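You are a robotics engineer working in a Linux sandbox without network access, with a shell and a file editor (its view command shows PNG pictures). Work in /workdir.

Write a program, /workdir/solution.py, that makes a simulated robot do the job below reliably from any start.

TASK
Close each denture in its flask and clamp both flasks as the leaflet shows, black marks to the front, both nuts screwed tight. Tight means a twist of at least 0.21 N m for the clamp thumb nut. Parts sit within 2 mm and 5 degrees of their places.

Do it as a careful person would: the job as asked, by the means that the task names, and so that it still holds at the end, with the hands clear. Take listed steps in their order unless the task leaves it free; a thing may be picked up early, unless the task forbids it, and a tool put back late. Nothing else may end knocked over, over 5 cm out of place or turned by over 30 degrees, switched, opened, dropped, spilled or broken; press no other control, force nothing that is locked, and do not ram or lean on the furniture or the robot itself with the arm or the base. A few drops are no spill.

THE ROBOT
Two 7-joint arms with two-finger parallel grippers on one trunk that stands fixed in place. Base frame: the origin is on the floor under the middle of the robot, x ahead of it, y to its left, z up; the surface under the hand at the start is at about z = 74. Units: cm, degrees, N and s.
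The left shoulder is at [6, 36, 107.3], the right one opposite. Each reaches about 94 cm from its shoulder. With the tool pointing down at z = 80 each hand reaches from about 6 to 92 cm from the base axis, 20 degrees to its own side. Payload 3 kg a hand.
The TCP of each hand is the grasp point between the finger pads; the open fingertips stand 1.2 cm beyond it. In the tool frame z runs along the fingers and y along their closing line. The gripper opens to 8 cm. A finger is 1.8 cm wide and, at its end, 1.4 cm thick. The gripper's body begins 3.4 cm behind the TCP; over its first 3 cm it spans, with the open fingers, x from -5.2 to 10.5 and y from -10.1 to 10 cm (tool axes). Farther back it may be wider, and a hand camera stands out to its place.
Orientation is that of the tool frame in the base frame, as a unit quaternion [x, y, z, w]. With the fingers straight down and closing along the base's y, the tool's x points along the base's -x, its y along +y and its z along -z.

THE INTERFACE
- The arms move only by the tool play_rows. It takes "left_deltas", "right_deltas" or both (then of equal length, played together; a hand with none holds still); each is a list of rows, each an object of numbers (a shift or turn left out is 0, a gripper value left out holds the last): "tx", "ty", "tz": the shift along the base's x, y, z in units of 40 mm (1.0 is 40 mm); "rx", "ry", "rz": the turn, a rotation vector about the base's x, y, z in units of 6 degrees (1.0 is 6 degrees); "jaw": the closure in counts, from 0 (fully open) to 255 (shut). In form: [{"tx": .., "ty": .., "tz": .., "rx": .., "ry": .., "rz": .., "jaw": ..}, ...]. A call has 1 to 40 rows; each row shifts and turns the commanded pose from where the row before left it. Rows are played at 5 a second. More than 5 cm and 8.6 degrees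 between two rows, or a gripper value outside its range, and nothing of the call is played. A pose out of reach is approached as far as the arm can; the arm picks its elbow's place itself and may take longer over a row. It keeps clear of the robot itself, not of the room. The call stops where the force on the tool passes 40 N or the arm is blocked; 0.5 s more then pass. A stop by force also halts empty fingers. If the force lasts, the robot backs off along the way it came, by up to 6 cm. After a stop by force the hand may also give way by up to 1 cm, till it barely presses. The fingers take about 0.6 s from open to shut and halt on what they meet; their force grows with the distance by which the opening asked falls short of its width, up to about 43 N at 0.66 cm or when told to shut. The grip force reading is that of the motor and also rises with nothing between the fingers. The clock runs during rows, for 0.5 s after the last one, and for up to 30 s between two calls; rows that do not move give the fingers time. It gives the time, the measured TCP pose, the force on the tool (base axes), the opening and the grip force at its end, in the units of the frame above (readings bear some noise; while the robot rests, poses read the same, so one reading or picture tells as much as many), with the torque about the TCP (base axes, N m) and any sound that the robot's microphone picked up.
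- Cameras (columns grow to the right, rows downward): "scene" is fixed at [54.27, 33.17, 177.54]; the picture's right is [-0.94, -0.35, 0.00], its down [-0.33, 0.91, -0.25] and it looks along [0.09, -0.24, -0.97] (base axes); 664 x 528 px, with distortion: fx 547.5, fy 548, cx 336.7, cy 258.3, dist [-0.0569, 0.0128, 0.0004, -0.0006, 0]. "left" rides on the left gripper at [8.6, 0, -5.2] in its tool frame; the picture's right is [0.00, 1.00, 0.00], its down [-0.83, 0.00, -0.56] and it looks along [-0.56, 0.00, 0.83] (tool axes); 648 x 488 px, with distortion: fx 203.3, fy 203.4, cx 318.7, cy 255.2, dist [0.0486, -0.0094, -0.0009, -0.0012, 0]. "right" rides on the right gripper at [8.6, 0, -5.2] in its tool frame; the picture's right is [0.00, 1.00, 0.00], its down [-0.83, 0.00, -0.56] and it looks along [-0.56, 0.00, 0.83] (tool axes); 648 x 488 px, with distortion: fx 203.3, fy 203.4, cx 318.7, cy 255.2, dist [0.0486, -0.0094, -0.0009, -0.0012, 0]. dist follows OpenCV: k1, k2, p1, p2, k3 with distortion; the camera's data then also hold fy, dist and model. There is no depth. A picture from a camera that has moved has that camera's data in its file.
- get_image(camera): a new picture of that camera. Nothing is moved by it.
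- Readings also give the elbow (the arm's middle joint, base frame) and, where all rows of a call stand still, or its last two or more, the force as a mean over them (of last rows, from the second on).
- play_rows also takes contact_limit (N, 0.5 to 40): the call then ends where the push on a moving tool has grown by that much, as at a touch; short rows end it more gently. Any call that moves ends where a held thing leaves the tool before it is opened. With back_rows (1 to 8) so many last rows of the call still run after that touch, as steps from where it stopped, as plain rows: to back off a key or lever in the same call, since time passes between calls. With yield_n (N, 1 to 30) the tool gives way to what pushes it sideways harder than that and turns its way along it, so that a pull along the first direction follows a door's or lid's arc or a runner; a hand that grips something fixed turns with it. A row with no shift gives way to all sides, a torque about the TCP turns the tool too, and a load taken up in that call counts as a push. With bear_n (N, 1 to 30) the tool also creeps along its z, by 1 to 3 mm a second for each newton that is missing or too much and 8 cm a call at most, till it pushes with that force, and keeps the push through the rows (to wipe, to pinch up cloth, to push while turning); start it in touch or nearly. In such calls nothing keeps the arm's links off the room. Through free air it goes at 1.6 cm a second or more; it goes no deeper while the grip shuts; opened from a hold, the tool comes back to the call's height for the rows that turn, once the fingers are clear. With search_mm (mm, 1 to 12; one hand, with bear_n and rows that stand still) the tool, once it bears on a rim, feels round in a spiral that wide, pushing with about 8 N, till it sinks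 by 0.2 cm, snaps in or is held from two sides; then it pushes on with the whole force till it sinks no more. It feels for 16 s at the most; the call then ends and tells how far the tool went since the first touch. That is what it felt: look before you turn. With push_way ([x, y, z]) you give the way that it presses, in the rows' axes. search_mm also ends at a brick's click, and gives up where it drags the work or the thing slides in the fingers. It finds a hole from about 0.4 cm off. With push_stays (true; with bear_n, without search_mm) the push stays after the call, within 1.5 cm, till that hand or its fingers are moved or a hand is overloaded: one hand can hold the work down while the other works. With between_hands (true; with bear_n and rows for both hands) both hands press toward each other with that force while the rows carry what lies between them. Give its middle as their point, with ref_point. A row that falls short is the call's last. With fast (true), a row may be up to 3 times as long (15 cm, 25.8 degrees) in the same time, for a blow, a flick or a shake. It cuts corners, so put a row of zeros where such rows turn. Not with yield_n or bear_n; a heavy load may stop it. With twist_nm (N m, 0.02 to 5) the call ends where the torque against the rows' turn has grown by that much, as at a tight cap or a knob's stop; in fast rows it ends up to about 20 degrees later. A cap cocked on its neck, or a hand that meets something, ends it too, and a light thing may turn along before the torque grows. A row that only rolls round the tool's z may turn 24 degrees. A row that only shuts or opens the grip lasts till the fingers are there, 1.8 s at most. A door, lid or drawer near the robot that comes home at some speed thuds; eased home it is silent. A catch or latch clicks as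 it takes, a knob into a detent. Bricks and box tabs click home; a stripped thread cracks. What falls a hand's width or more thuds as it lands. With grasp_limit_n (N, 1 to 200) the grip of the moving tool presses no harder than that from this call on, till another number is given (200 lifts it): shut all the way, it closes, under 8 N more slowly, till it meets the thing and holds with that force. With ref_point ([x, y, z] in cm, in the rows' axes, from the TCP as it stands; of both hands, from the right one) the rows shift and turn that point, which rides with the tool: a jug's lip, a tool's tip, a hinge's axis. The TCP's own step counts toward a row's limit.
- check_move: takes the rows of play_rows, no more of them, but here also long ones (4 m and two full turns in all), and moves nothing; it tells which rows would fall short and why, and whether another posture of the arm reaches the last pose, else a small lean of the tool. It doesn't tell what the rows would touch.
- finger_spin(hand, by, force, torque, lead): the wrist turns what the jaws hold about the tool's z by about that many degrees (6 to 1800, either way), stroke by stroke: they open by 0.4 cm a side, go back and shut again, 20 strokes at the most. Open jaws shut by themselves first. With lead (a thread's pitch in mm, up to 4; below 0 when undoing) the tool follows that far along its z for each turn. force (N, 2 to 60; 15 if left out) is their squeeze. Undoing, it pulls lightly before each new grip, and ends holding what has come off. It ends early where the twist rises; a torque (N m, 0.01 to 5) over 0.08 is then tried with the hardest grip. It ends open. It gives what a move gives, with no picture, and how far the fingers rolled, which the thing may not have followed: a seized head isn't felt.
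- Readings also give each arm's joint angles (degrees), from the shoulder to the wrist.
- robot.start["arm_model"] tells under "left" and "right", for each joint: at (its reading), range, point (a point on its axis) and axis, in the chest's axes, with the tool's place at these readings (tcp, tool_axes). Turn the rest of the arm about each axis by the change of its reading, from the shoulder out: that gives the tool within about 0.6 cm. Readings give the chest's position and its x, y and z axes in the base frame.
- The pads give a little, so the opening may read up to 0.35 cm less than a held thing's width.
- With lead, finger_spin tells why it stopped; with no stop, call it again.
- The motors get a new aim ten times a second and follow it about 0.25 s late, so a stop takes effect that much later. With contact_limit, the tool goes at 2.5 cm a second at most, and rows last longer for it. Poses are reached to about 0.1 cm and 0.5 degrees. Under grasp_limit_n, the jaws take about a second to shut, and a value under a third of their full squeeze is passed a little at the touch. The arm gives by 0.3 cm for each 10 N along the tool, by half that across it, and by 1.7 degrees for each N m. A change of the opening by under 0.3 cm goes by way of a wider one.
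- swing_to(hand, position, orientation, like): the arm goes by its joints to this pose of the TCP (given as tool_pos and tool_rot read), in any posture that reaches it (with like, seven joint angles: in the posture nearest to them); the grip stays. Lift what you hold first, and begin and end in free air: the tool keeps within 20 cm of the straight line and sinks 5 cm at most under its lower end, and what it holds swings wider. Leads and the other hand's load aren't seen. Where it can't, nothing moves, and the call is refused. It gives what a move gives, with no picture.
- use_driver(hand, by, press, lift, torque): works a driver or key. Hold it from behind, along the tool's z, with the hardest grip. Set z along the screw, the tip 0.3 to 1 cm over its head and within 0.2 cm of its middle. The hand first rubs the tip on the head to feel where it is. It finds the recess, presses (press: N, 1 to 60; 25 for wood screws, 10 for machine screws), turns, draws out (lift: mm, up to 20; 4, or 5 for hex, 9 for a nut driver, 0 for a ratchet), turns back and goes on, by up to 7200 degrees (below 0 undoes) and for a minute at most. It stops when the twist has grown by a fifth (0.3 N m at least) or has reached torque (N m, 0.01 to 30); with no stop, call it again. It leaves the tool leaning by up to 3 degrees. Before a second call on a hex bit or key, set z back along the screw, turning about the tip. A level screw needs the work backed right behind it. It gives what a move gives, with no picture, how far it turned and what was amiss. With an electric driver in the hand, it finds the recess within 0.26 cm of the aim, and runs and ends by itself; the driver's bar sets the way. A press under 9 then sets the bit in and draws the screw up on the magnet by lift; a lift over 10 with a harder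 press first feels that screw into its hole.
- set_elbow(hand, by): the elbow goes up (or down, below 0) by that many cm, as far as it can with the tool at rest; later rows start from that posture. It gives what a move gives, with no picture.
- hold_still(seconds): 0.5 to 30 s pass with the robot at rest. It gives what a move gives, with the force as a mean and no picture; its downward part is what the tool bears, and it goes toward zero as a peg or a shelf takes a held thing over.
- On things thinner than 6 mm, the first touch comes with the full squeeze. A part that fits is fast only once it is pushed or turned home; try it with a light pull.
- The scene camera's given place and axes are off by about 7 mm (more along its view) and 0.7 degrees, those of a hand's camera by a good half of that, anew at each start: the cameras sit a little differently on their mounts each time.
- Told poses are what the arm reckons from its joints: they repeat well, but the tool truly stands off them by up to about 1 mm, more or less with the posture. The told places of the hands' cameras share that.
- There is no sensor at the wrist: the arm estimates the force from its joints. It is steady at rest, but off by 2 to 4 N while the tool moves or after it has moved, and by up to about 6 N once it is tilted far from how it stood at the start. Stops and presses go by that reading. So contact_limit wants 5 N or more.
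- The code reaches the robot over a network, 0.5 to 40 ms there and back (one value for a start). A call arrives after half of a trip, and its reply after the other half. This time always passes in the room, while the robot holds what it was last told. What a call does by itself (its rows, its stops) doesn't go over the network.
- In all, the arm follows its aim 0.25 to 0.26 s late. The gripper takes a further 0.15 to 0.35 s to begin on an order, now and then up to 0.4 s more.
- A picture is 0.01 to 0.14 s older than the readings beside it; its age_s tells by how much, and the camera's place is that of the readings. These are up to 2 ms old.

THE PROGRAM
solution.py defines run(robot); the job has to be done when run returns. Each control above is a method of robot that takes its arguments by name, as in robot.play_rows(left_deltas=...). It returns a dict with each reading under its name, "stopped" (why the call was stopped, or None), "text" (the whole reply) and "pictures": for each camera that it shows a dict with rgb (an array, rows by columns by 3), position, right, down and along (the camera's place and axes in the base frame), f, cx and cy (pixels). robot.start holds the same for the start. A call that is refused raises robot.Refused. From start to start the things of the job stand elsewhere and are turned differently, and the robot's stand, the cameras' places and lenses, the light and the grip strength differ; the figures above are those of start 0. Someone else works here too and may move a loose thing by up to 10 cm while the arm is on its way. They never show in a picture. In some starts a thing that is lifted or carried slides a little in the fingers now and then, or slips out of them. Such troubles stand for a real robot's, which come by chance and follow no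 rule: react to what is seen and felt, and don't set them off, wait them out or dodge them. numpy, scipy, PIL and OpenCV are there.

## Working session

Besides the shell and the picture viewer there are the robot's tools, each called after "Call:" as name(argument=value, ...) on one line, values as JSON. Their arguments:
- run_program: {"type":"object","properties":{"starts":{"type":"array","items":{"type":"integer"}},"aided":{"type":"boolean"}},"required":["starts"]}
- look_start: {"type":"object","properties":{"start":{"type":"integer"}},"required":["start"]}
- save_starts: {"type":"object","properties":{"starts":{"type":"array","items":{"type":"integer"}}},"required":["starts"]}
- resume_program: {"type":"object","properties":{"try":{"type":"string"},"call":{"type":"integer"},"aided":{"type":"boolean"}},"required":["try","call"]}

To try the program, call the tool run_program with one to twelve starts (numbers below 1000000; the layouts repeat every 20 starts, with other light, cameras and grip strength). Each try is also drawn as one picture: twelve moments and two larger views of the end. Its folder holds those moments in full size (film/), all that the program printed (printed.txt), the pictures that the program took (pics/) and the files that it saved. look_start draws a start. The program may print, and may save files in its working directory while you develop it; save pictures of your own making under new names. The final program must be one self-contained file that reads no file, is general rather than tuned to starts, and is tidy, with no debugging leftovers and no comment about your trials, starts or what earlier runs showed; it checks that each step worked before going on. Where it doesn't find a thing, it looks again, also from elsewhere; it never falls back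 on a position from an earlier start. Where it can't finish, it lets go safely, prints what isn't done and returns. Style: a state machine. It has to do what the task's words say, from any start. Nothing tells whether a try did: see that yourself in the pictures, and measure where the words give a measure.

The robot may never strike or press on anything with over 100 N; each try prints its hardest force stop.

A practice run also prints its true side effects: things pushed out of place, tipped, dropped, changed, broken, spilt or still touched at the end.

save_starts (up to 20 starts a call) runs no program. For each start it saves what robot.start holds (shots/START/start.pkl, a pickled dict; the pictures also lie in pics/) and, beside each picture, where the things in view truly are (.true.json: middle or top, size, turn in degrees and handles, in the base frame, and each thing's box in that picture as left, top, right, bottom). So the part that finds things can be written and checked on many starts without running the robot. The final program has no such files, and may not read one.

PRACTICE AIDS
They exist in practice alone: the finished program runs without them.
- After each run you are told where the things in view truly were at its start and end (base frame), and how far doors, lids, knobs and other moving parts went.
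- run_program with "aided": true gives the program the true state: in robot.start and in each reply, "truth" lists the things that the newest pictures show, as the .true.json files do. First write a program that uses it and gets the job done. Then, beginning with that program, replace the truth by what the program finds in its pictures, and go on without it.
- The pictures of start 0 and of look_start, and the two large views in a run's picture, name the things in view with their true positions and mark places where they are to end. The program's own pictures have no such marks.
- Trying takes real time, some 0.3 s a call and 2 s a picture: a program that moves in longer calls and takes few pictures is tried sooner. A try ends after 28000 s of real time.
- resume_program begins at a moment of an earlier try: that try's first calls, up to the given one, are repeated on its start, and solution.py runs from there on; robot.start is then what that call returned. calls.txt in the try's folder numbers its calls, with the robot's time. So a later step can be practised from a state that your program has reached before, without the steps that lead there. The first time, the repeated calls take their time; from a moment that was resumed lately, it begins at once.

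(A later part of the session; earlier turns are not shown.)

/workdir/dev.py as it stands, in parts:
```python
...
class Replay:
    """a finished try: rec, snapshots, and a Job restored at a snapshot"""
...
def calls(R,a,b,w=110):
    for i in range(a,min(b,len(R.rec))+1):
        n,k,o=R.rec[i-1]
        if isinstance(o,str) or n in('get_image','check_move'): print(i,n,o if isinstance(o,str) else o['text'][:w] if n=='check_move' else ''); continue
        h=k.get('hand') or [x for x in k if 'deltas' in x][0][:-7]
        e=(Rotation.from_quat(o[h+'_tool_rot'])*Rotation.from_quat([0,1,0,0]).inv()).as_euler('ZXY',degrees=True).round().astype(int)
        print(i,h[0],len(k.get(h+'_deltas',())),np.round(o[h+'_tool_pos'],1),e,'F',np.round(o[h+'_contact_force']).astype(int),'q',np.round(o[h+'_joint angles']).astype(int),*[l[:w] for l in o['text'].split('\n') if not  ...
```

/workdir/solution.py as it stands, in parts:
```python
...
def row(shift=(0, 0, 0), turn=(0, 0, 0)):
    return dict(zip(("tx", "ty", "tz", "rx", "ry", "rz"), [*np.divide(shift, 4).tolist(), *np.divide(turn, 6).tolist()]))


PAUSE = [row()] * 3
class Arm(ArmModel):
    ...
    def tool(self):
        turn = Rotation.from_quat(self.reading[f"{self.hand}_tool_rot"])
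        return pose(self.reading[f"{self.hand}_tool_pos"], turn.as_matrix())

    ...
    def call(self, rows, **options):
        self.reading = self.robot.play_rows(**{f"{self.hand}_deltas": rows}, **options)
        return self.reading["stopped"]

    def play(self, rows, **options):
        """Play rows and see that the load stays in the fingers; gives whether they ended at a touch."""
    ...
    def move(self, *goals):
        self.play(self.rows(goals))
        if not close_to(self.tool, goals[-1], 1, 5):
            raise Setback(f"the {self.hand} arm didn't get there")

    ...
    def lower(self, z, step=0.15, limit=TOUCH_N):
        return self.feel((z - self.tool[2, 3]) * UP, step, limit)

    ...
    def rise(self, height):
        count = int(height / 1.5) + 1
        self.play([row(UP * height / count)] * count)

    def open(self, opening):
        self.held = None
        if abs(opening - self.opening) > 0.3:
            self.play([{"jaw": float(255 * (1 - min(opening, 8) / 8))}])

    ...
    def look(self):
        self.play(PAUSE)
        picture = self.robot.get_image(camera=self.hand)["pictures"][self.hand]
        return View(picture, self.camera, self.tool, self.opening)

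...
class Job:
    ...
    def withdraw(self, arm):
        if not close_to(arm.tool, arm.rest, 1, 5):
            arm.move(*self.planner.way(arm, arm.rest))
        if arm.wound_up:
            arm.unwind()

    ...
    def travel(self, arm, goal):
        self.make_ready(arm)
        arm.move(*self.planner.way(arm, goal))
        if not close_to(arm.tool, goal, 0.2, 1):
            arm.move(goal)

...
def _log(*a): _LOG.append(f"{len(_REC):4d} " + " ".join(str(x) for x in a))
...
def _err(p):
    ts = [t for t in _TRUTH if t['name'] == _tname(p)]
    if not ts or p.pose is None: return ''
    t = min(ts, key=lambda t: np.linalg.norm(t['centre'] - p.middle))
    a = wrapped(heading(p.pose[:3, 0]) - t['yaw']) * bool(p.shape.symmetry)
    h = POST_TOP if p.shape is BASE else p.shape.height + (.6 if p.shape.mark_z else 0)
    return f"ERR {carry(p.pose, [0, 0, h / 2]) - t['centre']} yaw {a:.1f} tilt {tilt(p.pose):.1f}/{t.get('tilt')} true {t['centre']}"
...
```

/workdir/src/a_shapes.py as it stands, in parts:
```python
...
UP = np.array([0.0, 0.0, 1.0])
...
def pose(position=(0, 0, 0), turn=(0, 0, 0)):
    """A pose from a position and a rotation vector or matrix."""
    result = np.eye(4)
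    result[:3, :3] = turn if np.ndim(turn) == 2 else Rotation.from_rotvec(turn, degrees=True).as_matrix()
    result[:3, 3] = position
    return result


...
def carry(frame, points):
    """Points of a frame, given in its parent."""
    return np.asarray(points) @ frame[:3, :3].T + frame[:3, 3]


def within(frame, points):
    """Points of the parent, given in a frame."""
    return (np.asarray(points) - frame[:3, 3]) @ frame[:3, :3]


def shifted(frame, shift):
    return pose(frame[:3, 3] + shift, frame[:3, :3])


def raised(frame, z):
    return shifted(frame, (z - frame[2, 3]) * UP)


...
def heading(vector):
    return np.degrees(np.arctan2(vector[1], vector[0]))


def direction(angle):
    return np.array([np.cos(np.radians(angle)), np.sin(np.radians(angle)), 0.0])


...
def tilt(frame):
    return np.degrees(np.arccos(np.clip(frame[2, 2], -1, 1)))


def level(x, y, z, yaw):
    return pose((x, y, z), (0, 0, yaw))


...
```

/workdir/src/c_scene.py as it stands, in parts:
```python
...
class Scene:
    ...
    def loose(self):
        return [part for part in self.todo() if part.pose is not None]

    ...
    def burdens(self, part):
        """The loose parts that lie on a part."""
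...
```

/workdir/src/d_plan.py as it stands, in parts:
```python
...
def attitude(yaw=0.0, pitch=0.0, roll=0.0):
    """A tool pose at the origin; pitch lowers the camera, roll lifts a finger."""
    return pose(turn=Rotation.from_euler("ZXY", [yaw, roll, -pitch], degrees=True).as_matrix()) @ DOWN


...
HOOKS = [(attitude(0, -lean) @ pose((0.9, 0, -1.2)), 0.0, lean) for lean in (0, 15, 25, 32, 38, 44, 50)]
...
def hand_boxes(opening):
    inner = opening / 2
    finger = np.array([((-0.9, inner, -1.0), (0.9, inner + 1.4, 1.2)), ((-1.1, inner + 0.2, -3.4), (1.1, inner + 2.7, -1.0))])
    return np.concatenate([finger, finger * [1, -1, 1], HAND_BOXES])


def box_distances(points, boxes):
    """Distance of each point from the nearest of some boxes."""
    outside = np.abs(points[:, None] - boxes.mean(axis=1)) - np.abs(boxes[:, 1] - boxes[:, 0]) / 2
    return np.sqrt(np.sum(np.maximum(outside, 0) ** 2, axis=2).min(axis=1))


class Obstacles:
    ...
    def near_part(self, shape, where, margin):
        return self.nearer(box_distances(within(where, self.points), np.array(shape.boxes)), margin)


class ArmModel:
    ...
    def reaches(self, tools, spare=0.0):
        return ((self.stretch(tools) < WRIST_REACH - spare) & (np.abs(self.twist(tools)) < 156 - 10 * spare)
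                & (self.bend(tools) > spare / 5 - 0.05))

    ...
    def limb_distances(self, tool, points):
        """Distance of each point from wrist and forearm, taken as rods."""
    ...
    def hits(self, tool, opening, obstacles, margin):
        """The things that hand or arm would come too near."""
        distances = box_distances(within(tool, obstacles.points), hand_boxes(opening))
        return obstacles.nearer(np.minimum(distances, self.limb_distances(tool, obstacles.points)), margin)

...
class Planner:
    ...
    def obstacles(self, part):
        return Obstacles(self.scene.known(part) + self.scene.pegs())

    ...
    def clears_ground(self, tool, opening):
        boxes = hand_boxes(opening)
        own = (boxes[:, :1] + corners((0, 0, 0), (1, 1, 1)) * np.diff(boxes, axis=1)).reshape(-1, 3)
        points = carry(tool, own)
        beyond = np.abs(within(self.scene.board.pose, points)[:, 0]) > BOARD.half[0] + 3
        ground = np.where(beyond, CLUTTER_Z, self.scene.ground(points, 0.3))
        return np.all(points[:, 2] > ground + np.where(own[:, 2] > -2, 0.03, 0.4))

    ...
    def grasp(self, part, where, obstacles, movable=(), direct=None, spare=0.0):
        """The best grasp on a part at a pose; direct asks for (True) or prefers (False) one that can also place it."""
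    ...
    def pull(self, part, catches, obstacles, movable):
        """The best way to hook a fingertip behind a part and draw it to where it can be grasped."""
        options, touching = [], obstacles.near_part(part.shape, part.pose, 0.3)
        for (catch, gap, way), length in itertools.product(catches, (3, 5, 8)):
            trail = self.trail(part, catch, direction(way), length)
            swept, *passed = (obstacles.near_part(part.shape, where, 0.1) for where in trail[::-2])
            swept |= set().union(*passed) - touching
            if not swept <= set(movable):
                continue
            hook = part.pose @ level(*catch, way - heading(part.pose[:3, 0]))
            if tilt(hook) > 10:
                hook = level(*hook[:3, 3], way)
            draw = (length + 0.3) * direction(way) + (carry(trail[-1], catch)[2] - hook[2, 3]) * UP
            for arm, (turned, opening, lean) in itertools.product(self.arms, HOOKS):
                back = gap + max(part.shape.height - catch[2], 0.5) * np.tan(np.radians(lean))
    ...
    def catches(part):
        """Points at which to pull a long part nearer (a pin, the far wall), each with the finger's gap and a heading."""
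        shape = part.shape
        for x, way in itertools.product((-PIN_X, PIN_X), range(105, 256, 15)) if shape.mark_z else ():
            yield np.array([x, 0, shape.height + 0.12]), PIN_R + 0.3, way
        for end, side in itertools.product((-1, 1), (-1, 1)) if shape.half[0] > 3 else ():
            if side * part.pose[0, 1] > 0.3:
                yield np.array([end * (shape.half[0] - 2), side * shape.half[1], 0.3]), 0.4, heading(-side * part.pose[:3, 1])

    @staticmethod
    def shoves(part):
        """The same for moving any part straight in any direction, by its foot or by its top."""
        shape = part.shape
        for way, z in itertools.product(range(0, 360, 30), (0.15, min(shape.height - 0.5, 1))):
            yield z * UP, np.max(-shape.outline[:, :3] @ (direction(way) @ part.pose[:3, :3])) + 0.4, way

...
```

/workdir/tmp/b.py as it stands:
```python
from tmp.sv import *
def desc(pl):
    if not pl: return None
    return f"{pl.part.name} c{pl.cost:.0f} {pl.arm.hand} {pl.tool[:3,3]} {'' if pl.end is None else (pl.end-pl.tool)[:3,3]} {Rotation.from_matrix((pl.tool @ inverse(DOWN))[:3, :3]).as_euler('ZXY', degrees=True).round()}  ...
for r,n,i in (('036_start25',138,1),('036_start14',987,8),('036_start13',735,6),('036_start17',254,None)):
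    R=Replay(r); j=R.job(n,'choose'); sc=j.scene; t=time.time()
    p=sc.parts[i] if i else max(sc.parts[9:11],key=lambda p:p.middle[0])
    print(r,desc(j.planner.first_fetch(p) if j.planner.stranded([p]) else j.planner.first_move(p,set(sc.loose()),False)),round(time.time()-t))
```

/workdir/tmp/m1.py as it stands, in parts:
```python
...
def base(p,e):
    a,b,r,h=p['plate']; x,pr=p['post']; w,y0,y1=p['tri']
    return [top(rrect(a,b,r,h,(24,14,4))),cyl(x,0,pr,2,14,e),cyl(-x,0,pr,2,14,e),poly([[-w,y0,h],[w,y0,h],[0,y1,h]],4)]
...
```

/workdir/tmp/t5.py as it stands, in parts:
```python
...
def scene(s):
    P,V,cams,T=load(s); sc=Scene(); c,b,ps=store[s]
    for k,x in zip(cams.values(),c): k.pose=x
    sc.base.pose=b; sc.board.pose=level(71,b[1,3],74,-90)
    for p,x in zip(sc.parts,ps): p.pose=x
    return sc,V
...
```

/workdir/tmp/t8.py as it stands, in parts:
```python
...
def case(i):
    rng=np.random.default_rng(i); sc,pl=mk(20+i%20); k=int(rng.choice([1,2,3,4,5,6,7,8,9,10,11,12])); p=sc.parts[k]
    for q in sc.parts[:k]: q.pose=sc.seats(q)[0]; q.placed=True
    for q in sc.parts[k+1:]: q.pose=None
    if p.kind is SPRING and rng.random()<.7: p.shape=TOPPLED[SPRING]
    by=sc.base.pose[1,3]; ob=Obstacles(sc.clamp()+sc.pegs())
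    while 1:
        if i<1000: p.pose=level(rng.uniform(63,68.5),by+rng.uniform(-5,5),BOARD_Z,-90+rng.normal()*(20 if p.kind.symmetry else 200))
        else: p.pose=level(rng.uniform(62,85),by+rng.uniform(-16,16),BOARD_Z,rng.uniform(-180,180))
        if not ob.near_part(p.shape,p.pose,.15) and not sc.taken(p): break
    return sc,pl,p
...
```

```bash
cd /workdir && cat > tmp/a.py <<'E'
from tmp.sv import *
R=Replay('036_start14'); j=R.job(987,'choose'); sc=j.scene; pl=j.planner; p=sc.parts[8]
print(p.pose, tilt(p.pose)); print(sc.base.pose[:3,3])
for q in sc.loose(): print(q.name,q.middle, q.toppled)
ob=pl.obstacles(p); print('touch',[t.name for t in ob.near_part(p.shape,p.pose,.3)])
print([t.name for t in sc.burdens(p)])
for name,cs in (('catch',pl.catches(p)),('shove',pl.shoves(p))):
  for (catch,gap,way) in cs:
    for length in (3,8):
        trail=pl.trail(p,catch,direction(way),length)
        swept,*passed=(ob.near_part(p.shape,w,.1) for w in trail[::-2])
        print(name,catch,round(gap,1),round(way),length,[t.name for t in swept],[t.name for t in set().union(*passed)])
E
./py tmp/a.py 2>&1 | head -70; ls runs/036_start14/ runs/036_start14/film
```

```text
[[-0.03 -1.    0.02 67.17]
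 [ 1.   -0.03  0.03  8.18]
 [-0.02  0.02  1.   76.75]
 [ 0.    0.    0.    1.  ]] 2.0001179844995662
[73.59  8.49 74.8 ]
blue press bar [67.18  8.2  77.25] False
yellow spring [65.31 -5.85 75.91] False
yellow spring [64.54  0.58 75.91] False
black nut [ 82.19 -16.5   75.59] False
black nut [83.7  -6.6  75.58] False
touch ['yellow spring', 'clamp base']
[]
catch [-5.6 -2.4  0.3] 0.4 -178 3 ['yellow spring', 'clamp base'] ['yellow spring', 'clamp base']
catch [-5.6 -2.4  0.3] 0.4 -178 8 ['clamp base'] ['yellow spring', 'clamp base']
catch [ 5.6 -2.4  0.3] 0.4 -178 3 ['clamp base'] ['yellow spring', 'clamp base']
catch [ 5.6 -2.4  0.3] 0.4 -178 8 ['clamp base'] ['clamp base']
shove [0.   0.   0.15] 3.0 0 3 ['clamp base'] ['clamp base']
shove [0.   0.   0.15] 3.0 0 8 ['clamp base'] ['clamp base']
shove [0.  0.  0.5] 3.0 0 3 ['clamp base'] ['clamp base']
shove [0.  0.  0.5] 3.0 0 8 ['clamp base'] ['clamp base']
shove [0.   0.   0.15] 5.6 30 3 ['clamp base'] ['clamp base']
shove [0.   0.   0.15] 5.6 30 8 ['clamp base'] ['clamp base']
shove [0.  0.  0.5] 5.6 30 3 ['clamp base'] ['clamp base']
shove [0.  0.  0.5] 5.6 30 8 ['clamp base'] ['clamp base']
shove [0.   0.   0.15] 7.6 60 3 ['clamp base'] ['clamp base']
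shove [0.   0.   0.15] 7.6 60 8 ['clamp base'] ['clamp base']
shove [0.  0.  0.5] 7.6 60 3 ['clamp base'] ['clamp base']
shove [0.  0.  0.5] 7.6 60 8 ['clamp base'] ['clamp base']
shove [0.   0.   0.15] 8.0 90 3 ['clamp base'] ['clamp base']
shove [0.   0.   0.15] 8.0 90 8 ['clamp base'] ['clamp base']
shove [0.  0.  0.5] 8.0 90 3 ['clamp base'] ['clamp base']
shove [0.  0.  0.5] 8.0 90 8 ['clamp base'] ['clamp base']
shove [0.   0.   0.15] 7.8 120 3 [] ['yellow spring', 'clamp base']
shove [0.   0.   0.15] 7.8 120 8 [] ['clamp base']
shove [0.  0.  0.5] 7.8 120 3 [] ['yellow spring', 'clamp base']
shove [0.  0.  0.5] 7.8 120 8 [] ['clamp base']
shove [0.   0.   0.15] 6.0 150 3 [] ['yellow spring', 'clamp base']
shove [0.   0.   0.15] 6.0 150 8 [] []
shove [0.  0.  0.5] 6.0 150 3 [] ['yellow spring', 'clamp base']
shove [0.  0.  0.5] 6.0 150 8 [] []
shove [0.   0.   0.15] 3.0 180 3 ['yellow spring'] ['yellow spring', 'clamp base']
shove [0.   0.   0.15] 3.0 180 8 [] ['yellow spring']
shove [0.  0.  0.5] 3.0 180 3 ['yellow spring'] ['yellow spring', 'clamp base']
shove [0.  0.  0.5] 3.0 180 8 [] ['yellow spring']
shove [0.   0.   0.15] 5.6 210 3 ['yellow spring'] ['yellow spring', 'clamp base']
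shove [0.   0.   0.15] 5.6 210 8 [] ['yellow spring']
shove [0.  0.  0.5] 5.6 210 3 ['yellow spring'] ['yellow spring', 'clamp base']
shove [0.  0.  0.5] 5.6 210 8 [] ['yellow spring']
shove [0.   0.   0.15] 7.6 240 3 ['yellow spring'] ['yellow spring', 'clamp base']
shove [0.   0.   0.15] 7.6 240 8 ['yellow spring', 'yellow spring'] ['clamp base', 'yellow spring']
shove [0.  0.  0.5] 7.6 240 3 ['yellow spring'] ['yellow spring', 'clamp base']
shove [0.  0.  0.5] 7.6 240 8 ['yellow spring', 'yellow spring'] ['clamp base', 'yellow spring']
shove [0.   0.   0.15] 8.0 270 3 ['yellow spring', 'clamp base'] ['yellow spring', 'clamp base']
shove [0.   0.   0.15] 8.0 270 8 ['yellow spring', 'yellow spring', 'clamp base'] ['yellow spring', 'clamp base', 'yellow spring']
shove [0.  0.  0.5] 8.0 270 3 ['yellow spring', 'clamp base'] ['yellow spring', 'clamp base']
shove [0.  0.  0.5] 8.0 270 8 ['yellow spring', 'yellow spring', 'clamp base'] ['yellow spring', 'clamp base', 'yellow spring']
shove [0.   0.   0.15] 7.8 300 3 ['clamp base'] ['clamp base']
shove [0.   0.   0.15] 7.8 300 8 ['clamp base'] ['clamp base']
shove [0.  0.  0.5] 7.8 300 3 ['clamp base'] ['clamp base']
shove [0.  0.  0.5] 7.8 300 8 ['clamp base'] ['clamp base']
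shove [0.   0.   0.15] 6.0 330 3 ['clamp base'] ['clamp base']
shove [0.   0.   0.15] 6.0 330 8 ['clamp base'] ['clamp base']
shove [0.  0.  0.5] 6.0 330 3 ['clamp base'] ['clamp base']
shove [0.  0.  0.5] 6.0 330 8 ['clamp base'] ['clamp base']
runs/036_start14/:
calls.txt
film
film.png
log.txt
pics
printed.txt
rec.pkl
solution.py

runs/036_start14/film:
00_0s.png
01_55s.png
02_118s.png
03_198s.png
04_280s.png
05_458s.png
06_633s.png
07_922s.png
08_1082s.png
09_1332s.png
10_1561s.png
11_1902s.png
```

```bash
cd /workdir && cat > tmp/a.py <<'E'
from tmp.ed import ed
ed('d', """            swept, *passed = (obstacles.near_part(part.shape, where, 0.1) for where in trail[::-2])
""", """            swept, *passed = (obstacles.near_part(part.shape, raised(where, part.pose[2, 3]), 0.1) for where in trail[::-2])
""",
"""        for end, side in itertools.product((-1, 1), (-1, 1)) if shape.half[0] > 3 else ():
            if side * part.pose[0, 1] > 0.3:
                yield np.array([end * (shape.half[0] - 2), side * shape.half[1], 0.3]), 0.4, heading(-side * part.pose[:3, 1])
""","""        for end, side, x in itertools.product((-1, 1), (-1, 1), shape.half[0] - (2, 1.1)) if shape.half[0] > 3 else ():
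            if side * part.pose[0, 1] > 0.3:
                yield np.array([end * x, side * shape.half[1], 0.3]), 0.4, heading(-side * part.pose[:3, 1])
""")
E
./py tmp/a.py; ./py tmp/b.py
```

```text
036_start25 brass flask ring c0 left [68.43 26.99 76.54]  [5. 0. 0.] o7.4 14
036_start14 None 69
036_start13 silver flask ring c4 left [63.34 -8.15 76.55]  [-1. -0.  0.] o7.4 0
036_start17 yellow spring c44 left [88.51  5.74 76.3 ]  [160.  -0.  38.] o2.8593164121998313 2
```

```bash
cd /workdir && cat > tmp/a.py <<'E'
from tmp.sv import *
R=Replay('036_start14'); j=R.job(987,'choose'); sc=j.scene; pl=j.planner; p=sc.parts[8]
ob=pl.obstacles(p); nm=lambda s:sorted({t.name.split()[-1] for t in s})
for (catch,gap,way) in pl.catches(p):
    for length in (3,5,8):
        trail=pl.trail(p,catch,direction(way),length)
        swept,*passed=(ob.near_part(p.shape,raised(w,p.pose[2,3]),.1) for w in trail[::-2])
        g=pl.grasp(p,trail[-1],ob,set(sc.loose()),spare=.5)
        print(catch,round(way),length,nm(swept),nm(set().union(*passed)),g and round(g.cost))
    hook=p.pose@level(*catch,way-heading(p.pose[:3,0]))
    for arm,(turned,opening,lean) in itertools.product(j.arms,HOOKS[:7]):
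        back=gap+max(p.shape.height-catch[2],.5)*np.tan(np.radians(lean)); tool=hook@pose((-back,0,0))@turned
        if arm.reaches(tool): print('   ',arm.hand,lean,nm(arm.hits(tool,opening,ob,.3)),pl.clears_ground(tool,opening))
E
./py tmp/a.py
```

```text
[-5.6 -2.4  0.3] -178 3 ['spring'] ['spring'] None
[-5.6 -2.4  0.3] -178 5 ['spring'] ['spring'] 12
[-5.6 -2.4  0.3] -178 8 [] ['spring'] 3
    left 0 ['base', 'bottom', 'cover', 'denture', 'ring'] True
    left 15 ['base', 'bottom', 'cover', 'denture', 'ring'] True
    left 25 ['base', 'bottom', 'cover', 'ring'] True
    left 32 ['base', 'bottom', 'cover', 'ring'] True
    left 38 ['base', 'bottom', 'cover', 'ring'] True
    left 44 ['base', 'bottom', 'cover', 'ring'] True
    right 0 ['base', 'bottom', 'cover', 'denture', 'ring'] True
    right 15 ['base', 'bottom', 'cover', 'denture', 'ring'] True
    right 25 ['base', 'bottom', 'cover', 'ring'] True
    right 32 ['base', 'bottom', 'cover', 'ring'] True
    right 38 ['base', 'bottom', 'cover', 'ring'] True
    right 44 ['base', 'bottom', 'cover', 'ring'] True
[-6.5 -2.4  0.3] -178 3 ['spring'] ['spring'] None
[-6.5 -2.4  0.3] -178 5 ['spring'] ['spring'] 14
[-6.5 -2.4  0.3] -178 8 [] ['spring'] 2
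    left 0 ['base', 'bottom', 'cover', 'denture', 'ring'] True
    left 15 ['base', 'bottom', 'cover', 'denture', 'ring'] True
    left 25 ['base', 'bottom', 'cover', 'ring'] True
    left 32 ['base', 'bottom', 'cover', 'ring'] True
    left 38 ['base', 'ring'] True
    left 44 ['base'] True
    right 0 ['base', 'bottom', 'cover', 'denture', 'ring'] True
    right 15 ['base', 'bottom', 'cover', 'denture', 'ring'] True
    right 25 ['base', 'bottom', 'cover', 'ring'] True
    right 32 ['base', 'bottom', 'cover', 'ring'] True
    right 38 ['base', 'ring'] True
    right 44 ['base'] True
[ 5.6 -2.4  0.3] -178 3 [] ['spring'] None
[ 5.6 -2.4  0.3] -178 5 [] ['spring'] 6
[ 5.6 -2.4  0.3] -178 8 [] [] 2
    left 0 ['base', 'bottom', 'cover', 'denture', 'ring'] True
    left 15 ['base', 'bottom', 'cover', 'denture', 'ring'] True
    left 25 ['base', 'bottom', 'cover', 'ring'] True
    left 32 ['base', 'bottom', 'cover', 'ring'] True
    right 15 ['base', 'bottom', 'cover', 'denture', 'ring'] True
    right 25 ['base', 'bottom', 'cover', 'ring'] True
    right 32 ['base', 'bottom', 'cover', 'ring'] True
    right 38 ['base', 'bottom', 'cover', 'ring'] True
    right 44 ['base', 'bottom', 'cover', 'ring'] True
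    right 50 ['base', 'bottom', 'cover', 'ring'] True
[ 6.5 -2.4  0.3] -178 3 [] ['spring'] None
[ 6.5 -2.4  0.3] -178 5 [] ['spring'] 8
[ 6.5 -2.4  0.3] -178 8 [] [] 2
    left 0 ['base', 'bottom', 'cover', 'denture', 'ring'] True
    left 15 ['base', 'bottom', 'cover', 'denture', 'ring'] True
    left 25 ['base', 'bottom', 'cover', 'ring'] True
    left 32 ['base', 'bottom', 'ring'] True
    right 15 ['base', 'bottom', 'cover', 'denture', 'ring'] True
    right 25 ['base', 'bottom', 'cover', 'ring'] True
    right 32 ['base', 'bottom', 'ring'] True
    right 38 ['base'] True
    right 44 ['base'] True
    right 50 ['base'] True
```

```bash
cd /workdir && cat > tmp/a.py <<'E'
from tmp.ed import ed
ed('d', """        for end, side, x in itertools.product((-1, 1), (-1, 1), shape.half[0] - (2, 1.1)) if shape.half[0] > 3 else ():
            if side * part.pose[0, 1] > 0.3:
                yield np.array([end * x, side * shape.half[1], 0.3]), 0.4, heading(-side * part.pose[:3, 1])
""","""        for end, side, slant in itertools.product((-1, 1), (-1, 1), (90, 65, 40)) if shape.half[0] > 3 else ():
            way = -part.pose[:3, :3] @ (direction(slant) * (end, side, 0))
            if way[0] < -0.3:
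                yield np.r_[(shape.half - 1.3) * (end, side), 0.3], 1.7, heading(way)
""",
"(a pin, the far wall)","(a pin, a far corner)")
E
./py tmp/a.py; sed -i 's/TOPPLED\[SPRING\]/TOPPLED[3]/' tmp/t8.py; ./py tmp/b.py
```

```text
036_start25 brass flask ring c0 left [68.43 26.99 76.54]  [5. 0. 0.] o7.4 15
036_start14 None 89
036_start13 silver flask ring c4 left [63.34 -8.15 76.55]  [-1. -0.  0.] o7.4 0
036_start17 yellow spring c44 left [88.51  5.74 76.3 ]  [160.  -0.  38.] o2.8593164121998313 2
```

```bash
cd /workdir && cat > tmp/a.py <<'E'
from tmp.sv import *
R=Replay('036_start14'); j=R.job(987,'choose'); sc=j.scene; pl=j.planner; p=sc.parts[8]
ob=pl.obstacles(p); nm=lambda s:sorted({t.name.split()[-1] for t in s})
for (catch,gap,way) in pl.catches(p):
    if catch[0]<0 or abs(way)>170: continue
    for length in (5,8):
        trail=pl.trail(p,catch,direction(way),length)
        swept,*passed=(ob.near_part(p.shape,raised(w,p.pose[2,3]),.1) for w in trail[::-2])
        g=pl.grasp(p,trail[-1],ob,set(sc.loose()),spare=.5)
        print(catch,round(way),length,nm(swept),nm(set().union(*passed)),g and round(g.cost))
    hook=p.pose@level(*catch,way-heading(p.pose[:3,0]))
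    for arm,(turned,opening,lean) in itertools.product(j.arms,HOOKS[3:7]):
        back=gap+max(p.shape.height-catch[2],.5)*np.tan(np.radians(lean)); tool=hook@pose((-back,0,0))@turned
        if arm.reaches(tool):
            pts=within(tool,ob.points)
            print('   ',arm.hand,lean,nm(arm.hits(tool,opening,ob,.3)),np.array([(box_distances(pts,b[None])-ob.radii).min() for b in hand_boxes(opening)]).round(1),(arm.limb_distances(tool,ob.points)-ob.radii).min().round(1))
E
./py tmp/a.py
```

```text
[ 6.3 -1.1  0.3] -153 5 [] ['spring'] 14
[ 6.3 -1.1  0.3] -153 8 [] [] 3
    left 32 ['bottom', 'cover', 'denture', 'ring'] [0.4 0.4 0.4 2.2 0.  0.  4.1 0.8 1.7] 3.7
    left 38 ['bottom', 'cover', 'denture', 'ring'] [0.4 0.5 0.4 2.1 0.  0.  4.3 0.8 1.8] 4.4
    left 44 ['bottom', 'cover', 'denture', 'ring'] [0.4 0.5 0.4 1.9 0.  0.  4.  0.8 2.2] 5.2
    left 50 ['bottom', 'cover', 'denture', 'ring'] [0.4 0.6 0.4 1.7 0.  0.  3.7 0.8 3. ] 5.9
    right 32 ['bottom', 'cover', 'denture', 'ring'] [0.4 0.4 0.4 2.2 0.  0.  4.1 0.8 1.7] 3.7
    right 38 ['bottom', 'cover', 'denture', 'ring'] [0.4 0.5 0.4 2.1 0.  0.  4.3 0.8 1.8] 4.4
    right 44 ['bottom', 'cover', 'denture', 'ring'] [0.4 0.5 0.4 1.9 0.  0.  4.  0.8 2.2] 5.2
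[ 6.3 -1.1  0.3] -128 5 ['spring'] ['spring'] None
[ 6.3 -1.1  0.3] -128 8 ['spring'] ['spring'] 19
    left 32 ['bottom', 'cover', 'denture', 'ring'] [ 0.4  0.9  0.4  2.3 -0.3 -0.3  2.8  2.8  3.2] 2.4
    left 38 ['bottom', 'cover', 'denture', 'ring'] [ 0.4  0.9  0.4  2.1 -0.3 -0.3  3.   2.6  3.2] 2.7
    left 44 ['bottom', 'cover', 'denture', 'ring'] [ 0.4  0.9  0.4  2.  -0.1 -0.3  2.7  2.6  3.2] 3.0
    left 50 ['bottom', 'cover', 'denture', 'ring'] [ 0.4  0.9  0.4  1.8  0.  -0.3  2.3  2.6  3.2] 3.4
    right 32 ['bottom', 'cover', 'denture', 'ring'] [ 0.4  0.9  0.4  2.3 -0.3 -0.3  2.8  2.8  3.2] 2.4
    right 38 ['bottom', 'cover', 'denture', 'ring'] [ 0.4  0.9  0.4  2.1 -0.3 -0.3  3.   2.6  3.2] 2.7
```

```bash
cd /workdir && cat > tmp/a.py <<'E'
from tmp.ed import ed
ed('d', """        for end, side, slant in itertools.product((-1, 1), (-1, 1), (90, 65, 40)) if shape.half[0] > 3 else ():
            way = -part.pose[:3, :3] @ (direction(slant) * (end, side, 0))
            if way[0] < -0.3:
                yield np.r_[(shape.half - 1.3) * (end, side), 0.3], 1.7, heading(way)
""","""        for end, side in itertools.product((-1, 1), (-1, 1)) if shape.half[0] > 3 else ():
            if side * part.pose[0, 1] > 0.3:
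                yield np.r_[(shape.half - (1.5, 0)) * (end, side), 0.3], 0.4, heading(-side * part.pose[:3, 1])
""",
"(a pin, a far corner)","(a pin, the far wall)",
"""HOOKS += [(attitude(180, lean)""","""HOOKS += [(attitude(0, -41) @ pose((0.9, 1.25 * side, -1.2)), 0.0, 41) for side in (1, -1)]
HOOKS += [(attitude(180, lean)""")
E
./py tmp/a.py; ./py tmp/b.py
```

```text
036_start25 brass flask ring c0 left [68.43 26.99 76.54]  [5. 0. 0.] o7.4 19
036_start14 None 83
036_start13 silver flask ring c4 left [63.34 -8.15 76.55]  [-1. -0.  0.] o7.4 0
036_start17 yellow spring c44 left [88.51  5.74 76.3 ]  [160.  -0.  38.] o2.8593164121998313 2
```

```bash
cd /workdir && cat > tmp/a.py <<'E'
from tmp.sv import *
R=Replay('036_start14'); j=R.job(987,'choose'); sc=j.scene; pl=j.planner; p=sc.parts[8]
ob=pl.obstacles(p); nm=lambda s:sorted({t.name.split()[-1] for t in s})
for (catch,gap,way) in pl.catches(p):
    hook=p.pose@level(*catch,way-heading(p.pose[:3,0]))
    for length in (5,8):
      trail=pl.trail(p,catch,direction(way),length)
      draw=(length+.3)*direction(way)+(carry(trail[-1],catch)[2]-hook[2,3])*UP
      for arm,(turned,opening,lean) in itertools.product(j.arms[1:],HOOKS[7:9]):
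        back=gap+max(p.shape.height-catch[2],.5)*np.tan(np.radians(lean)); tool=hook@pose((-back,0,0))@turned
        for t in np.linspace(tool,shifted(tool,draw),4):
            pts=within(t,ob.points)
            if abs(t[1,3]-8.3)>6: print(length,t[:3,3],arm.reaches(t),pl.clears_ground(t,0),nm(arm.hits(t,opening,ob,.3)),np.array([(box_distances(pts,b[None])-ob.radii).min() for b in hand_boxes(opening)]).round(1))
E
./py tmp/a.py
```

```text
5 [70.76  0.99 78.64] True True ['base'] [ 0.8  2.3  0.7  0.8  0.8  1.8  1.6 -0.4  0.6]
5 [68.99  0.93 77.96] True True ['base'] [ 0.1  2.2  0.1  2.   2.   3.3  1.7 -0.4  2.3]
5 [67.22  0.88 77.28] True True ['base'] [ 0.6  0.5  0.4  0.6  1.5  4.   2.3 -0.1  3.7]
5 [65.46  0.82 76.6 ] True True ['spring'] [0.  0.  0.  0.  2.  4.6 3.4 1.5 4.7]
8 [70.76  0.99 78.64] True True ['base'] [ 0.8  2.3  0.7  0.8  0.8  1.8  1.6 -0.4  0.6]
8 [67.99  0.9  77.96] True True ['base'] [ 0.7  1.5  0.5  1.6  2.   4.1  2.3 -0.4  3.3]
8 [65.23  0.81 77.28] True True ['spring'] [0.  0.4 0.  0.4 2.6 5.2 3.9 1.6 5.1]
8 [62.46  0.72 76.6 ] True True [] [0.3 1.5 0.3 1.5 3.9 6.5 6.4 3.3 7.3]
5 [70.26 15.68 78.28] True True ['base'] [ 0.4  1.1  0.4  2.   0.8  1.8  4.9 -0.4  1.4]
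5 [68.5  15.62 77.7 ] True True ['base'] [ 0.1  2.3  0.2  2.3  2.1  3.3  6.1 -0.4  3. ]
5 [66.73 15.56 77.12] True True [] [0.8 2.9 0.9 3.  3.8 5.  7.5 0.5 4.1]
5 [64.97 15.51 76.54] True True [] [2.5 4.  2.5 4.1 4.6 6.4 9.1 1.8 5.2]
8 [70.26 15.68 78.28] True True ['base'] [ 0.4  1.1  0.4  2.   0.8  1.8  4.9 -0.4  1.4]
8 [67.5  15.59 77.7 ] True True ['base'] [ 0.7  2.9  0.7  3.   3.1  4.3  7.  -0.2  3.9]
8 [64.73 15.5  77.12] True True [] [2.7 4.5 2.8 4.6 4.9 6.8 9.4 1.9 5.5]
8 [61.97 15.41 76.54] True True [] [ 5.5  6.9  5.5  7.   5.8  7.9 12.   3.6  7.7]
```

```bash
cd /workdir && cat > tmp/a.py <<'E'
from tmp.ed import ed
ed('d', """HOOKS += [(attitude(0, -41) @ pose((0.9, 1.25 * side, -1.2)), 0.0, 41) for side in (1, -1)]
""","",
"""# The same for one finger that pushes""","""HOOKS += [(attitude(0, -41) @ pose((0.9, 2.7 * side, -1.2)), 4.0, 41) for side in (1, -1)]
# The same for one finger that pushes""",
"their narrow side, or the far finger of the open hand.","their narrow side, or one finger of the open hand.")
E
./py tmp/a.py; ./py tmp/b.py
```

```text
036_start25 brass flask ring c0 left [68.43 26.99 76.54]  [5. 0. 0.] o7.4 17
036_start14 blue press bar c58 right [70.21 17.13 78.24] [-8.3  -0.27 -1.74] [-178.    1.   40.] o4.0 9
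036_start13 silver flask ring c4 left [63.34 -8.15 76.55]  [-1. -0.  0.] o7.4 0
036_start17 yellow spring c44 left [88.51  5.74 76.3 ]  [160.  -0.  38.] o2.8593164121998313 2
```

```bash
cd /workdir; (./py tmp/t7.py 'range(20,40)' > tmp/t7.out 2>&1 &) ; ./resume 036_start14 987 choose
```

```text
/workdir/runs/036_start14 987 choose
```

Call:
resume_program(try="036_start14", call=987, aided=true)

```text
start 14: the program ran to its end; ended at 3673 s after 1078 calls; force stops 2, the hardest at 40 N; side effects: none; picture: runs/037_start14/film.png
truly, at the start (base frame, cm): brass flask bottom middle [77.3, 27.2, 76.1], turned 31.0 degrees; pink denture middle [73.5, 36.0, 75.6], turned -90.0 degrees; brass flask ring middle [63.5, 37.0, 76.2], turned -90.0 degrees; brass flask cover middle [75.7, -7.1, 75.6], turned -86.0 degrees; silver flask bottom middle [61.3, 12.1, 76.1], turned 83.0 degrees; red denture middle [73.5, -19.0, 75.6], turned -90.0 degrees; silver flask ring middle [56.5, -16.9, 76.2], turned 39.0 degrees; silver flask cover middle [86.9, 14.2, 75.5], turned 113.0 degrees; blue press bar middle [53.5, -0.7, 74.5], turned 89.0 degrees; yellow clamp spring middle [65.4, -5.7, 75.9], turned 129.0 degrees; yellow clamp spring middle [87.5, 3.0, 75.1], turned -134.0 degrees; clamp thumb nut middle [83.8, -6.4, 75.6], turned 79.0 degrees; clamp thumb nut middle [82.3, -16.3, 75.6], turned -146.0 degrees; grey parts board middle [71.0, 8.5, 75.0], turned -90.0 degrees; flask clamp base middle [74.0, 8.5, 83.0], turned -90.0 degrees; teal t-shirt middle [68.6, -45.0, 78.5], its own corners (two of the hem, then the upper outer ends) [[73.0, -31.4, 74.6], [70.4, -45.0, 74.5], [60.9, -36.4, 74.7], [76.5, -38.0, 74.5]], the middle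 of its top edge [67.7, -59.0, 75.3], 13% lying open
truly, at the end (base frame, cm): brass flask bottom middle [73.7, 8.5, 77.8], turned -90.0 degrees; brass flask ring middle [73.7, 8.5, 79.9], turned -90.0 degrees; brass flask cover middle [73.7, 8.5, 81.5], turned -90.0 degrees; silver flask bottom middle [73.8, 8.5, 83.0], turned -90.0 degrees; silver flask ring middle [73.8, 8.5, 85.1], turned -89.0 degrees; silver flask cover middle [73.8, 8.5, 86.7], turned -89.0 degrees; blue press bar middle [67.4, 7.8, 76.3], turned 89.0 degrees; yellow clamp spring middle [65.4, -5.7, 75.9], turned 129.0 degrees; yellow clamp spring middle [58.2, -5.5, 75.9], turned -69.0 degrees; clamp thumb nut middle [83.8, -6.4, 75.6], turned 79.0 degrees; clamp thumb nut middle [82.3, -16.3, 75.6], turned -146.0 degrees; teal t-shirt middle [68.6, -45.0, 78.5], its own corners (two of the hem, then the upper outer ends) [[73.0, -31.4, 74.6], [70.4, -45.0, 74.5], [60.9, -36.4, 74.7], [76.5, -38.0, 74.5]], the middle of its top edge [67.7, -59.0, 75.3], 13% lying open; folded teal t-shirt middle [75.2, 60.2, 76.9], turned -89.0 degrees; grey laundry basket middle [81.5, -45.0, 76.5], turned -90.0 degrees; folded teal t-shirt middle [75.7, 60.7, 74.9], turned -91.0 degrees; teal t-shirt middle [93.6, -45.1, 78.5], its own corners (two of the hem, then the upper outer ends) [[96.0, -31.0, 74.6], [95.4, -44.8, 74.5], [84.8, -37.6, 74.7], [100.4, -37.1, 74.5]], the middle of its top edge [94.6, -59.0, 75.3], 13% lying open
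Setback: the right arm stopped in row 3 (right hand): the force on the tool passed its limit at 40 N (the readings are from after the stop); the commanded pose is now the measured one
Setback: the left arm stopped in row 3 (left hand): the force on the tool passed its limit at 40 N (the readings are from after the stop); the commanded pose is now the measured one
Setback: there is no way to get at the blue press bar
Setback: there is no way to get at the blue press bar
Setback: there is no way to get at the blue press bar
Setback: there is no way to get at the blue press bar
Setback: there is no way to get at the blue press bar
Setback: there is no way to get at the blue press bar
Setback: there is no way to get at the blue press bar
Setback: there is no way to get at the blue press bar
Setback: there is no way to get at the blue press bar
Setback: there is no way to get at the blue press bar
Setback: there is no way to get at the blue press bar
Setback: there is no way to get at the blue press bar
Setback: there is no way to get at the blue press bar
Setback: there is no way to get at the blue press bar
Setback: there is no way to get at the blue press bar
Setback: there is no way to get at the blue press bar
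Setback: there is no way to get at the blue press bar
Setback: there is no way to get at the blue press bar
Setback: there is no way to get at the blue press bar
Not done: not in the clamp are blue press bar, yellow spring, yellow spring, black nut, black nut
Not done: the nuts aren't both tight.
```

```bash
cd /workdir; cat tmp/t7.out; ./lg 037_start14 170 | head -40; cat > tmp/a.py <<'E'
from dev import *
R=Replay('037_start14'); calls(R,1,20)
E
./py tmp/a.py
```

```text
20 t58 PULL75 ..ring22 .cover35 .........nut21 .
21 t27 nut4 nut2 PULL62 .......cover24 ..spring36 .spring23 ...
22 t38 SLIDE+15 spring8 denture10 SLIDE-15 ...cover27 ..........
23 t159 cover0 SLIDE-12 bar24 denture0 SLIDE-9 spring9 SLIDE+21 bottom20 ...........nut23 .nut21 .
24 t83 cover0 SLIDE-12 cover9 SLIDE+12 ......ring20 .....nut33 .nut22 .
25 t37 ...cover20 .bottom26 ......spring35 .nut39 .nut22 .
26 t52 ring10 ....bottom20 .......nut35 .nut21 .
27 t120 bottom4 SLIDE-6 PULL52 cover4 SLIDE+6 ...cover20 .....bar33 .spring23 ...nut21 .
28 t69 cover0 SLIDE-9 PULL63 cover4 nut31 SLIDE+9 ......ring23 ....spring20 ...
29 t181 bottom0 SLIDE+9 spring5 cover5 SLIDE-21 spring5 SLIDE+12 ..ring28 ..bottom20 ........nut21 .
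30 t27 bottom0 cover0 SLIDE+9 spring23 SLIDE-9 .........spring31 ....
31 t53 SLIDE+3 bottom23 SLIDE-3 ....bottom22 ...cover56 ....nut25 .nut21 .
32 t122 cover0 SLIDE+12 PULL54 bottom2 SLIDE-12 .denture34 .........spring21 .nut26 ..
33 t66 cover0 SLIDE+6 spring8 SLIDE-6 ....bottom34 ..ring20 ..bar28 ..spring38 .nut24 .nut22 .
34 t94 cover0 denture0 SLIDE-21 spring16 SLIDE+21 ....bottom29 ...cover39 .bar70 ...nut26 .nut22 .
35 t48 .denture20 .......bar33 ..spring42 ..nut20 .
36 t70 SLIDE-3 ring29 SLIDE+3 .denture20 ........spring26 ..nut33 .nut22 .
37 t167 ring2 cover0 SLIDE+12 bottom24 cover0 SLIDE-15 spring9 SLIDE+3 .denture20 .......bar28 ..spring20 .nut28 ..
38 t102 cover0 SLIDE+9 spring7 SLIDE-9 ....bottom20 ......spring31 .nut23 .nut21 .
39 t49 ......ring25 ..bar26 .spring38 ...nut20 .
 2 CHOOSE blue press bar [67.2 8.2 77.2] c58 right PULL[-8.3 -0.3] yrp[-178. 1. 40.] [ 8.8 -3.3 1.8] o4.0 [] f0.0 
 4 SETBACK the right arm stopped in row 3 (right hand): the force on the tool passed its limit at 40 N (the readings are from after the stop); the commanded pose is now t
 4 recover cpu11
 6 survey cpu11
 51 UNWIND set_elbow [-42.3, 16.5, 35.4, 109.7, -11.3, 57.4, -1.6] []
 61 CHOOSE yellow spring [64.6 0.6 75.9] c0 right yrp[45. 0. 0.] [-0. 0. 1.9] o3.3 [] f0.0 
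 72 MOVED blue press bar [[67.3, 8.3, 77.2]] -> [67.3, 8.2, 78.2]
 72 hold [0.05 0.04 1.88] pitch 0.9 w1.73 s0.63 ERR [-0.11 -0.11 0.02] yaw 0.0 tilt 0.6/1
 72 park cpu23
 75 lower touch=True above=0.98 
 81 CHOOSE blue press bar [67.2 8.2 77.2] c62 left PULL[-8.3 -0.3] yrp[-178. 1. 40.] [-8.8 -3.3 1.8] o4.0 [] f0.0 
 83 SETBACK the left arm stopped in row 3 (left hand): the force on the tool passed its limit at 40 N (the readings are from after the stop); the commanded pose is now th
 83 recover cpu36
 85 survey cpu36
 131 UNWIND set_elbow [-37.4, 15.4, 29.9, 110.0, -9.1, 56.6, -3.4] []
 137 SETBACK there is no way to get at the blue press bar
 137 recover cpu49
 139 survey cpu49
 188 SETBACK there is no way to get at the blue press bar
 188 recover cpu62
 190 survey cpu62
 220 UNWIND set_elbow [-26.7, 14.1, 18.5, 110.2, -5.5, 56.3, -6.0] []
 239 SETBACK there is no way to get at the blue press bar
 239 recover cpu76
 241 survey cpu76
 261 UNWIND set_elbow [-37.9, 15.6, 30.5, 109.9, -9.2, 56.9, -3.5] []
 292 SETBACK there is no way to get at the blue press bar
 292 recover cpu89
 294 survey cpu89
 339 UNWIND set_elbow [-36.1, 15.4, 28.6, 109.8, -8.6, 57.0, -4.0] []
 346 SETBACK there is no way to get at the blue press bar
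 346 recover cpu103
 348 survey cpu103
 396 SETBACK there is no way to get at the blue press bar
 396 recover cpu116
 398 survey cpu116
 432 UNWIND set_elbow [-21.2, 14.1, 12.6, 109.9, -3.6, 56.4, -6.9] []
 450 SETBACK there is no way to get at the blue press bar
 450 recover cpu129
 452 survey cpu129
1 r 27 [ 65.9 -46.  101. ] [0 0 0] F [0 0 0] q [-47  17  40 110 -13  57  -1]
2 check_move every row is in reach
3 r 28 [70.2 17.  89.9] [-178    1   40] F [ 0  1 -1] q [ 19  60  38  69 -83  50 -96]
4 r 3 [70.2 17.4 87.5] [-179    3   41] F [-3  3  4] q [ 22  63  36  66 -85  51 -95] stopped in row 3 (right hand): the force on the tool passed its limit at 40 N (the readings are from after the
5 l 3 [ 66.1  45.9 100.9] [0 0 0] F [ 0 -1  0] q [-30  15  22 110  -6  56  -5]
6 r 3 [70.2 17.4 87.5] [-179    3   41] F [-4  3  3] q [ 21  63  36  67 -85  50 -94]
7 r 28 [ 66.3 -46.2 101. ] [0 0 0] F [ 0 -1 -1] q [-46  18  40 109 -14  58   0]
8 l 10 [62.  16.4 96.1] [0 0 0] F [0 0 2] q [ -8  17  29 116 -11  50  27]
9 l 3 [62.  16.4 96. ] [0 0 0] F [0 0 2] q [ -8  17  29 116 -11  50  26]
10 get_image 
11 l 7 [62.  36.4 96. ] [0 0 0] F [0 0 1] q [-22  11  22 123  -5  47   3]
12 l 3 [62.  36.4 96. ] [0 0 0] F [0 0 2] q [-22  11  22 123  -5  47   3]
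13 get_image 
14 l 6 [79.  32.5 96. ] [0 0 0] F [-2  0  1] q [-12  41  21  78 -15  64  10]
15 l 3 [79.  32.6 96. ] [0 0 0] F [-2  1  1] q [-12  41  21  78 -15  64  11]
16 get_image 
17 l 9 [64.  12.5 96. ] [ 0  0 25] F [-1  0  0] q [-2 38 28 83 -7 86 26]
18 l 3 [64.  12.5 96. ] [ 0  0 25] F [-1  0  0] q [-2 38 28 83 -7 86 26]
19 get_image 
20 l 15 [64.1 28.4 96. ] [-90   0   0] F [-2 -1  0] q [-32  18  42 117 -16  50 -72]
```

```bash
cd /workdir; ./resume 036_start14 987 choose; cat >> solution.py <<'E'
_ONLY=True
def scenario(job):
    L,R=job.arms; job.withdraw(R); job.withdraw(L)
    t=pose((70.2,17.1,90))@attitude(-178,-40,1)
    job.travel(R,t); R.open(4)
    R.lower(78.3,.3,10); _log('T',R.tool[:3,3],R.reading['right_contact_force'],R.reading['right_moment'],R.reading['text'][-200:])
    R.play(PAUSE); _log('T',R.tool[:3,3],R.reading['right_contact_force'],R.reading['right_moment'])
    job.robot.get_image(camera='scene'); job.robot.get_image(camera='right')
    R.move(t); R.rise(8)
    t=pose((65.6,8.2,82))@attitude(0,15)
    job.travel(R,t); R.open(0); R.lower(77,.3)
    R.call([row((-.3,0,0))]*25,bear_n=8,push_way=[0,0,-1]); _log('D',R.tool[:3,3],R.reading['right_contact_force'])
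    R.rise(6); R.look(); _log(_err(job.scene.parts[8]))
E
```

```text
/workdir/runs/036_start14 987 choose
```

Call:
resume_program(try="036_start14", call=987, aided=true)

```text
start 14: the program ran to its end; ended at 1546 s after 19 calls; force stops 0; side effects: none; picture: runs/038_start14/film.png
truly, at the start (base frame, cm): brass flask bottom middle [77.3, 27.2, 76.1], turned 31.0 degrees; pink denture middle [73.5, 36.0, 75.6], turned -90.0 degrees; brass flask ring middle [63.5, 37.0, 76.2], turned -90.0 degrees; brass flask cover middle [75.7, -7.1, 75.6], turned -86.0 degrees; silver flask bottom middle [61.3, 12.1, 76.1], turned 83.0 degrees; red denture middle [73.5, -19.0, 75.6], turned -90.0 degrees; silver flask ring middle [56.5, -16.9, 76.2], turned 39.0 degrees; silver flask cover middle [86.9, 14.2, 75.5], turned 113.0 degrees; blue press bar middle [53.5, -0.7, 74.5], turned 89.0 degrees; yellow clamp spring middle [65.4, -5.7, 75.9], turned 129.0 degrees; yellow clamp spring middle [87.5, 3.0, 75.1], turned -134.0 degrees; clamp thumb nut middle [83.8, -6.4, 75.6], turned 79.0 degrees; clamp thumb nut middle [82.3, -16.3, 75.6], turned -146.0 degrees; grey parts board middle [71.0, 8.5, 75.0], turned -90.0 degrees; flask clamp base middle [74.0, 8.5, 83.0], turned -90.0 degrees; teal t-shirt middle [68.6, -45.0, 78.5], its own corners (two of the hem, then the upper outer ends) [[73.0, -31.4, 74.6], [70.4, -45.0, 74.5], [60.9, -36.4, 74.7], [76.5, -38.0, 74.5]], the middle of its top edge [67.7, -59.0, 75.3], 13% lying open
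truly, at the end (base frame, cm): brass flask bottom middle [73.6, 8.5, 77.8], turned -91.0 degrees; brass flask ring middle [73.6, 8.6, 79.9], turned -91.0 degrees; brass flask cover middle [73.6, 8.6, 81.5], turned -91.0 degrees; silver flask bottom middle [73.6, 8.5, 83.0], turned -91.0 degrees; silver flask ring middle [73.7, 8.6, 85.1], turned -91.0 degrees; silver flask cover middle [73.7, 8.6, 86.7], turned -91.0 degrees; blue press bar middle [66.9, 8.1, 76.2], turned 89.0 degrees; yellow clamp spring middle [65.4, -5.7, 75.9], turned 129.0 degrees; yellow clamp spring middle [64.0, 0.5, 75.9], turned -77.0 degrees; clamp thumb nut middle [83.8, -6.4, 75.6], turned 79.0 degrees; clamp thumb nut middle [82.3, -16.3, 75.6], turned -146.0 degrees; grey parts board middle [71.0, 8.5, 75.0], turned -90.0 degrees; flask clamp base middle [73.7, 8.6, 83.0], turned -91.0 degrees; folded teal t-shirt middle [75.2, 60.2, 76.9], turned -89.0 degrees; folded teal t-shirt middle [75.7, 60.7, 74.9], turned -91.0 degrees
CRASH list index out of range
```

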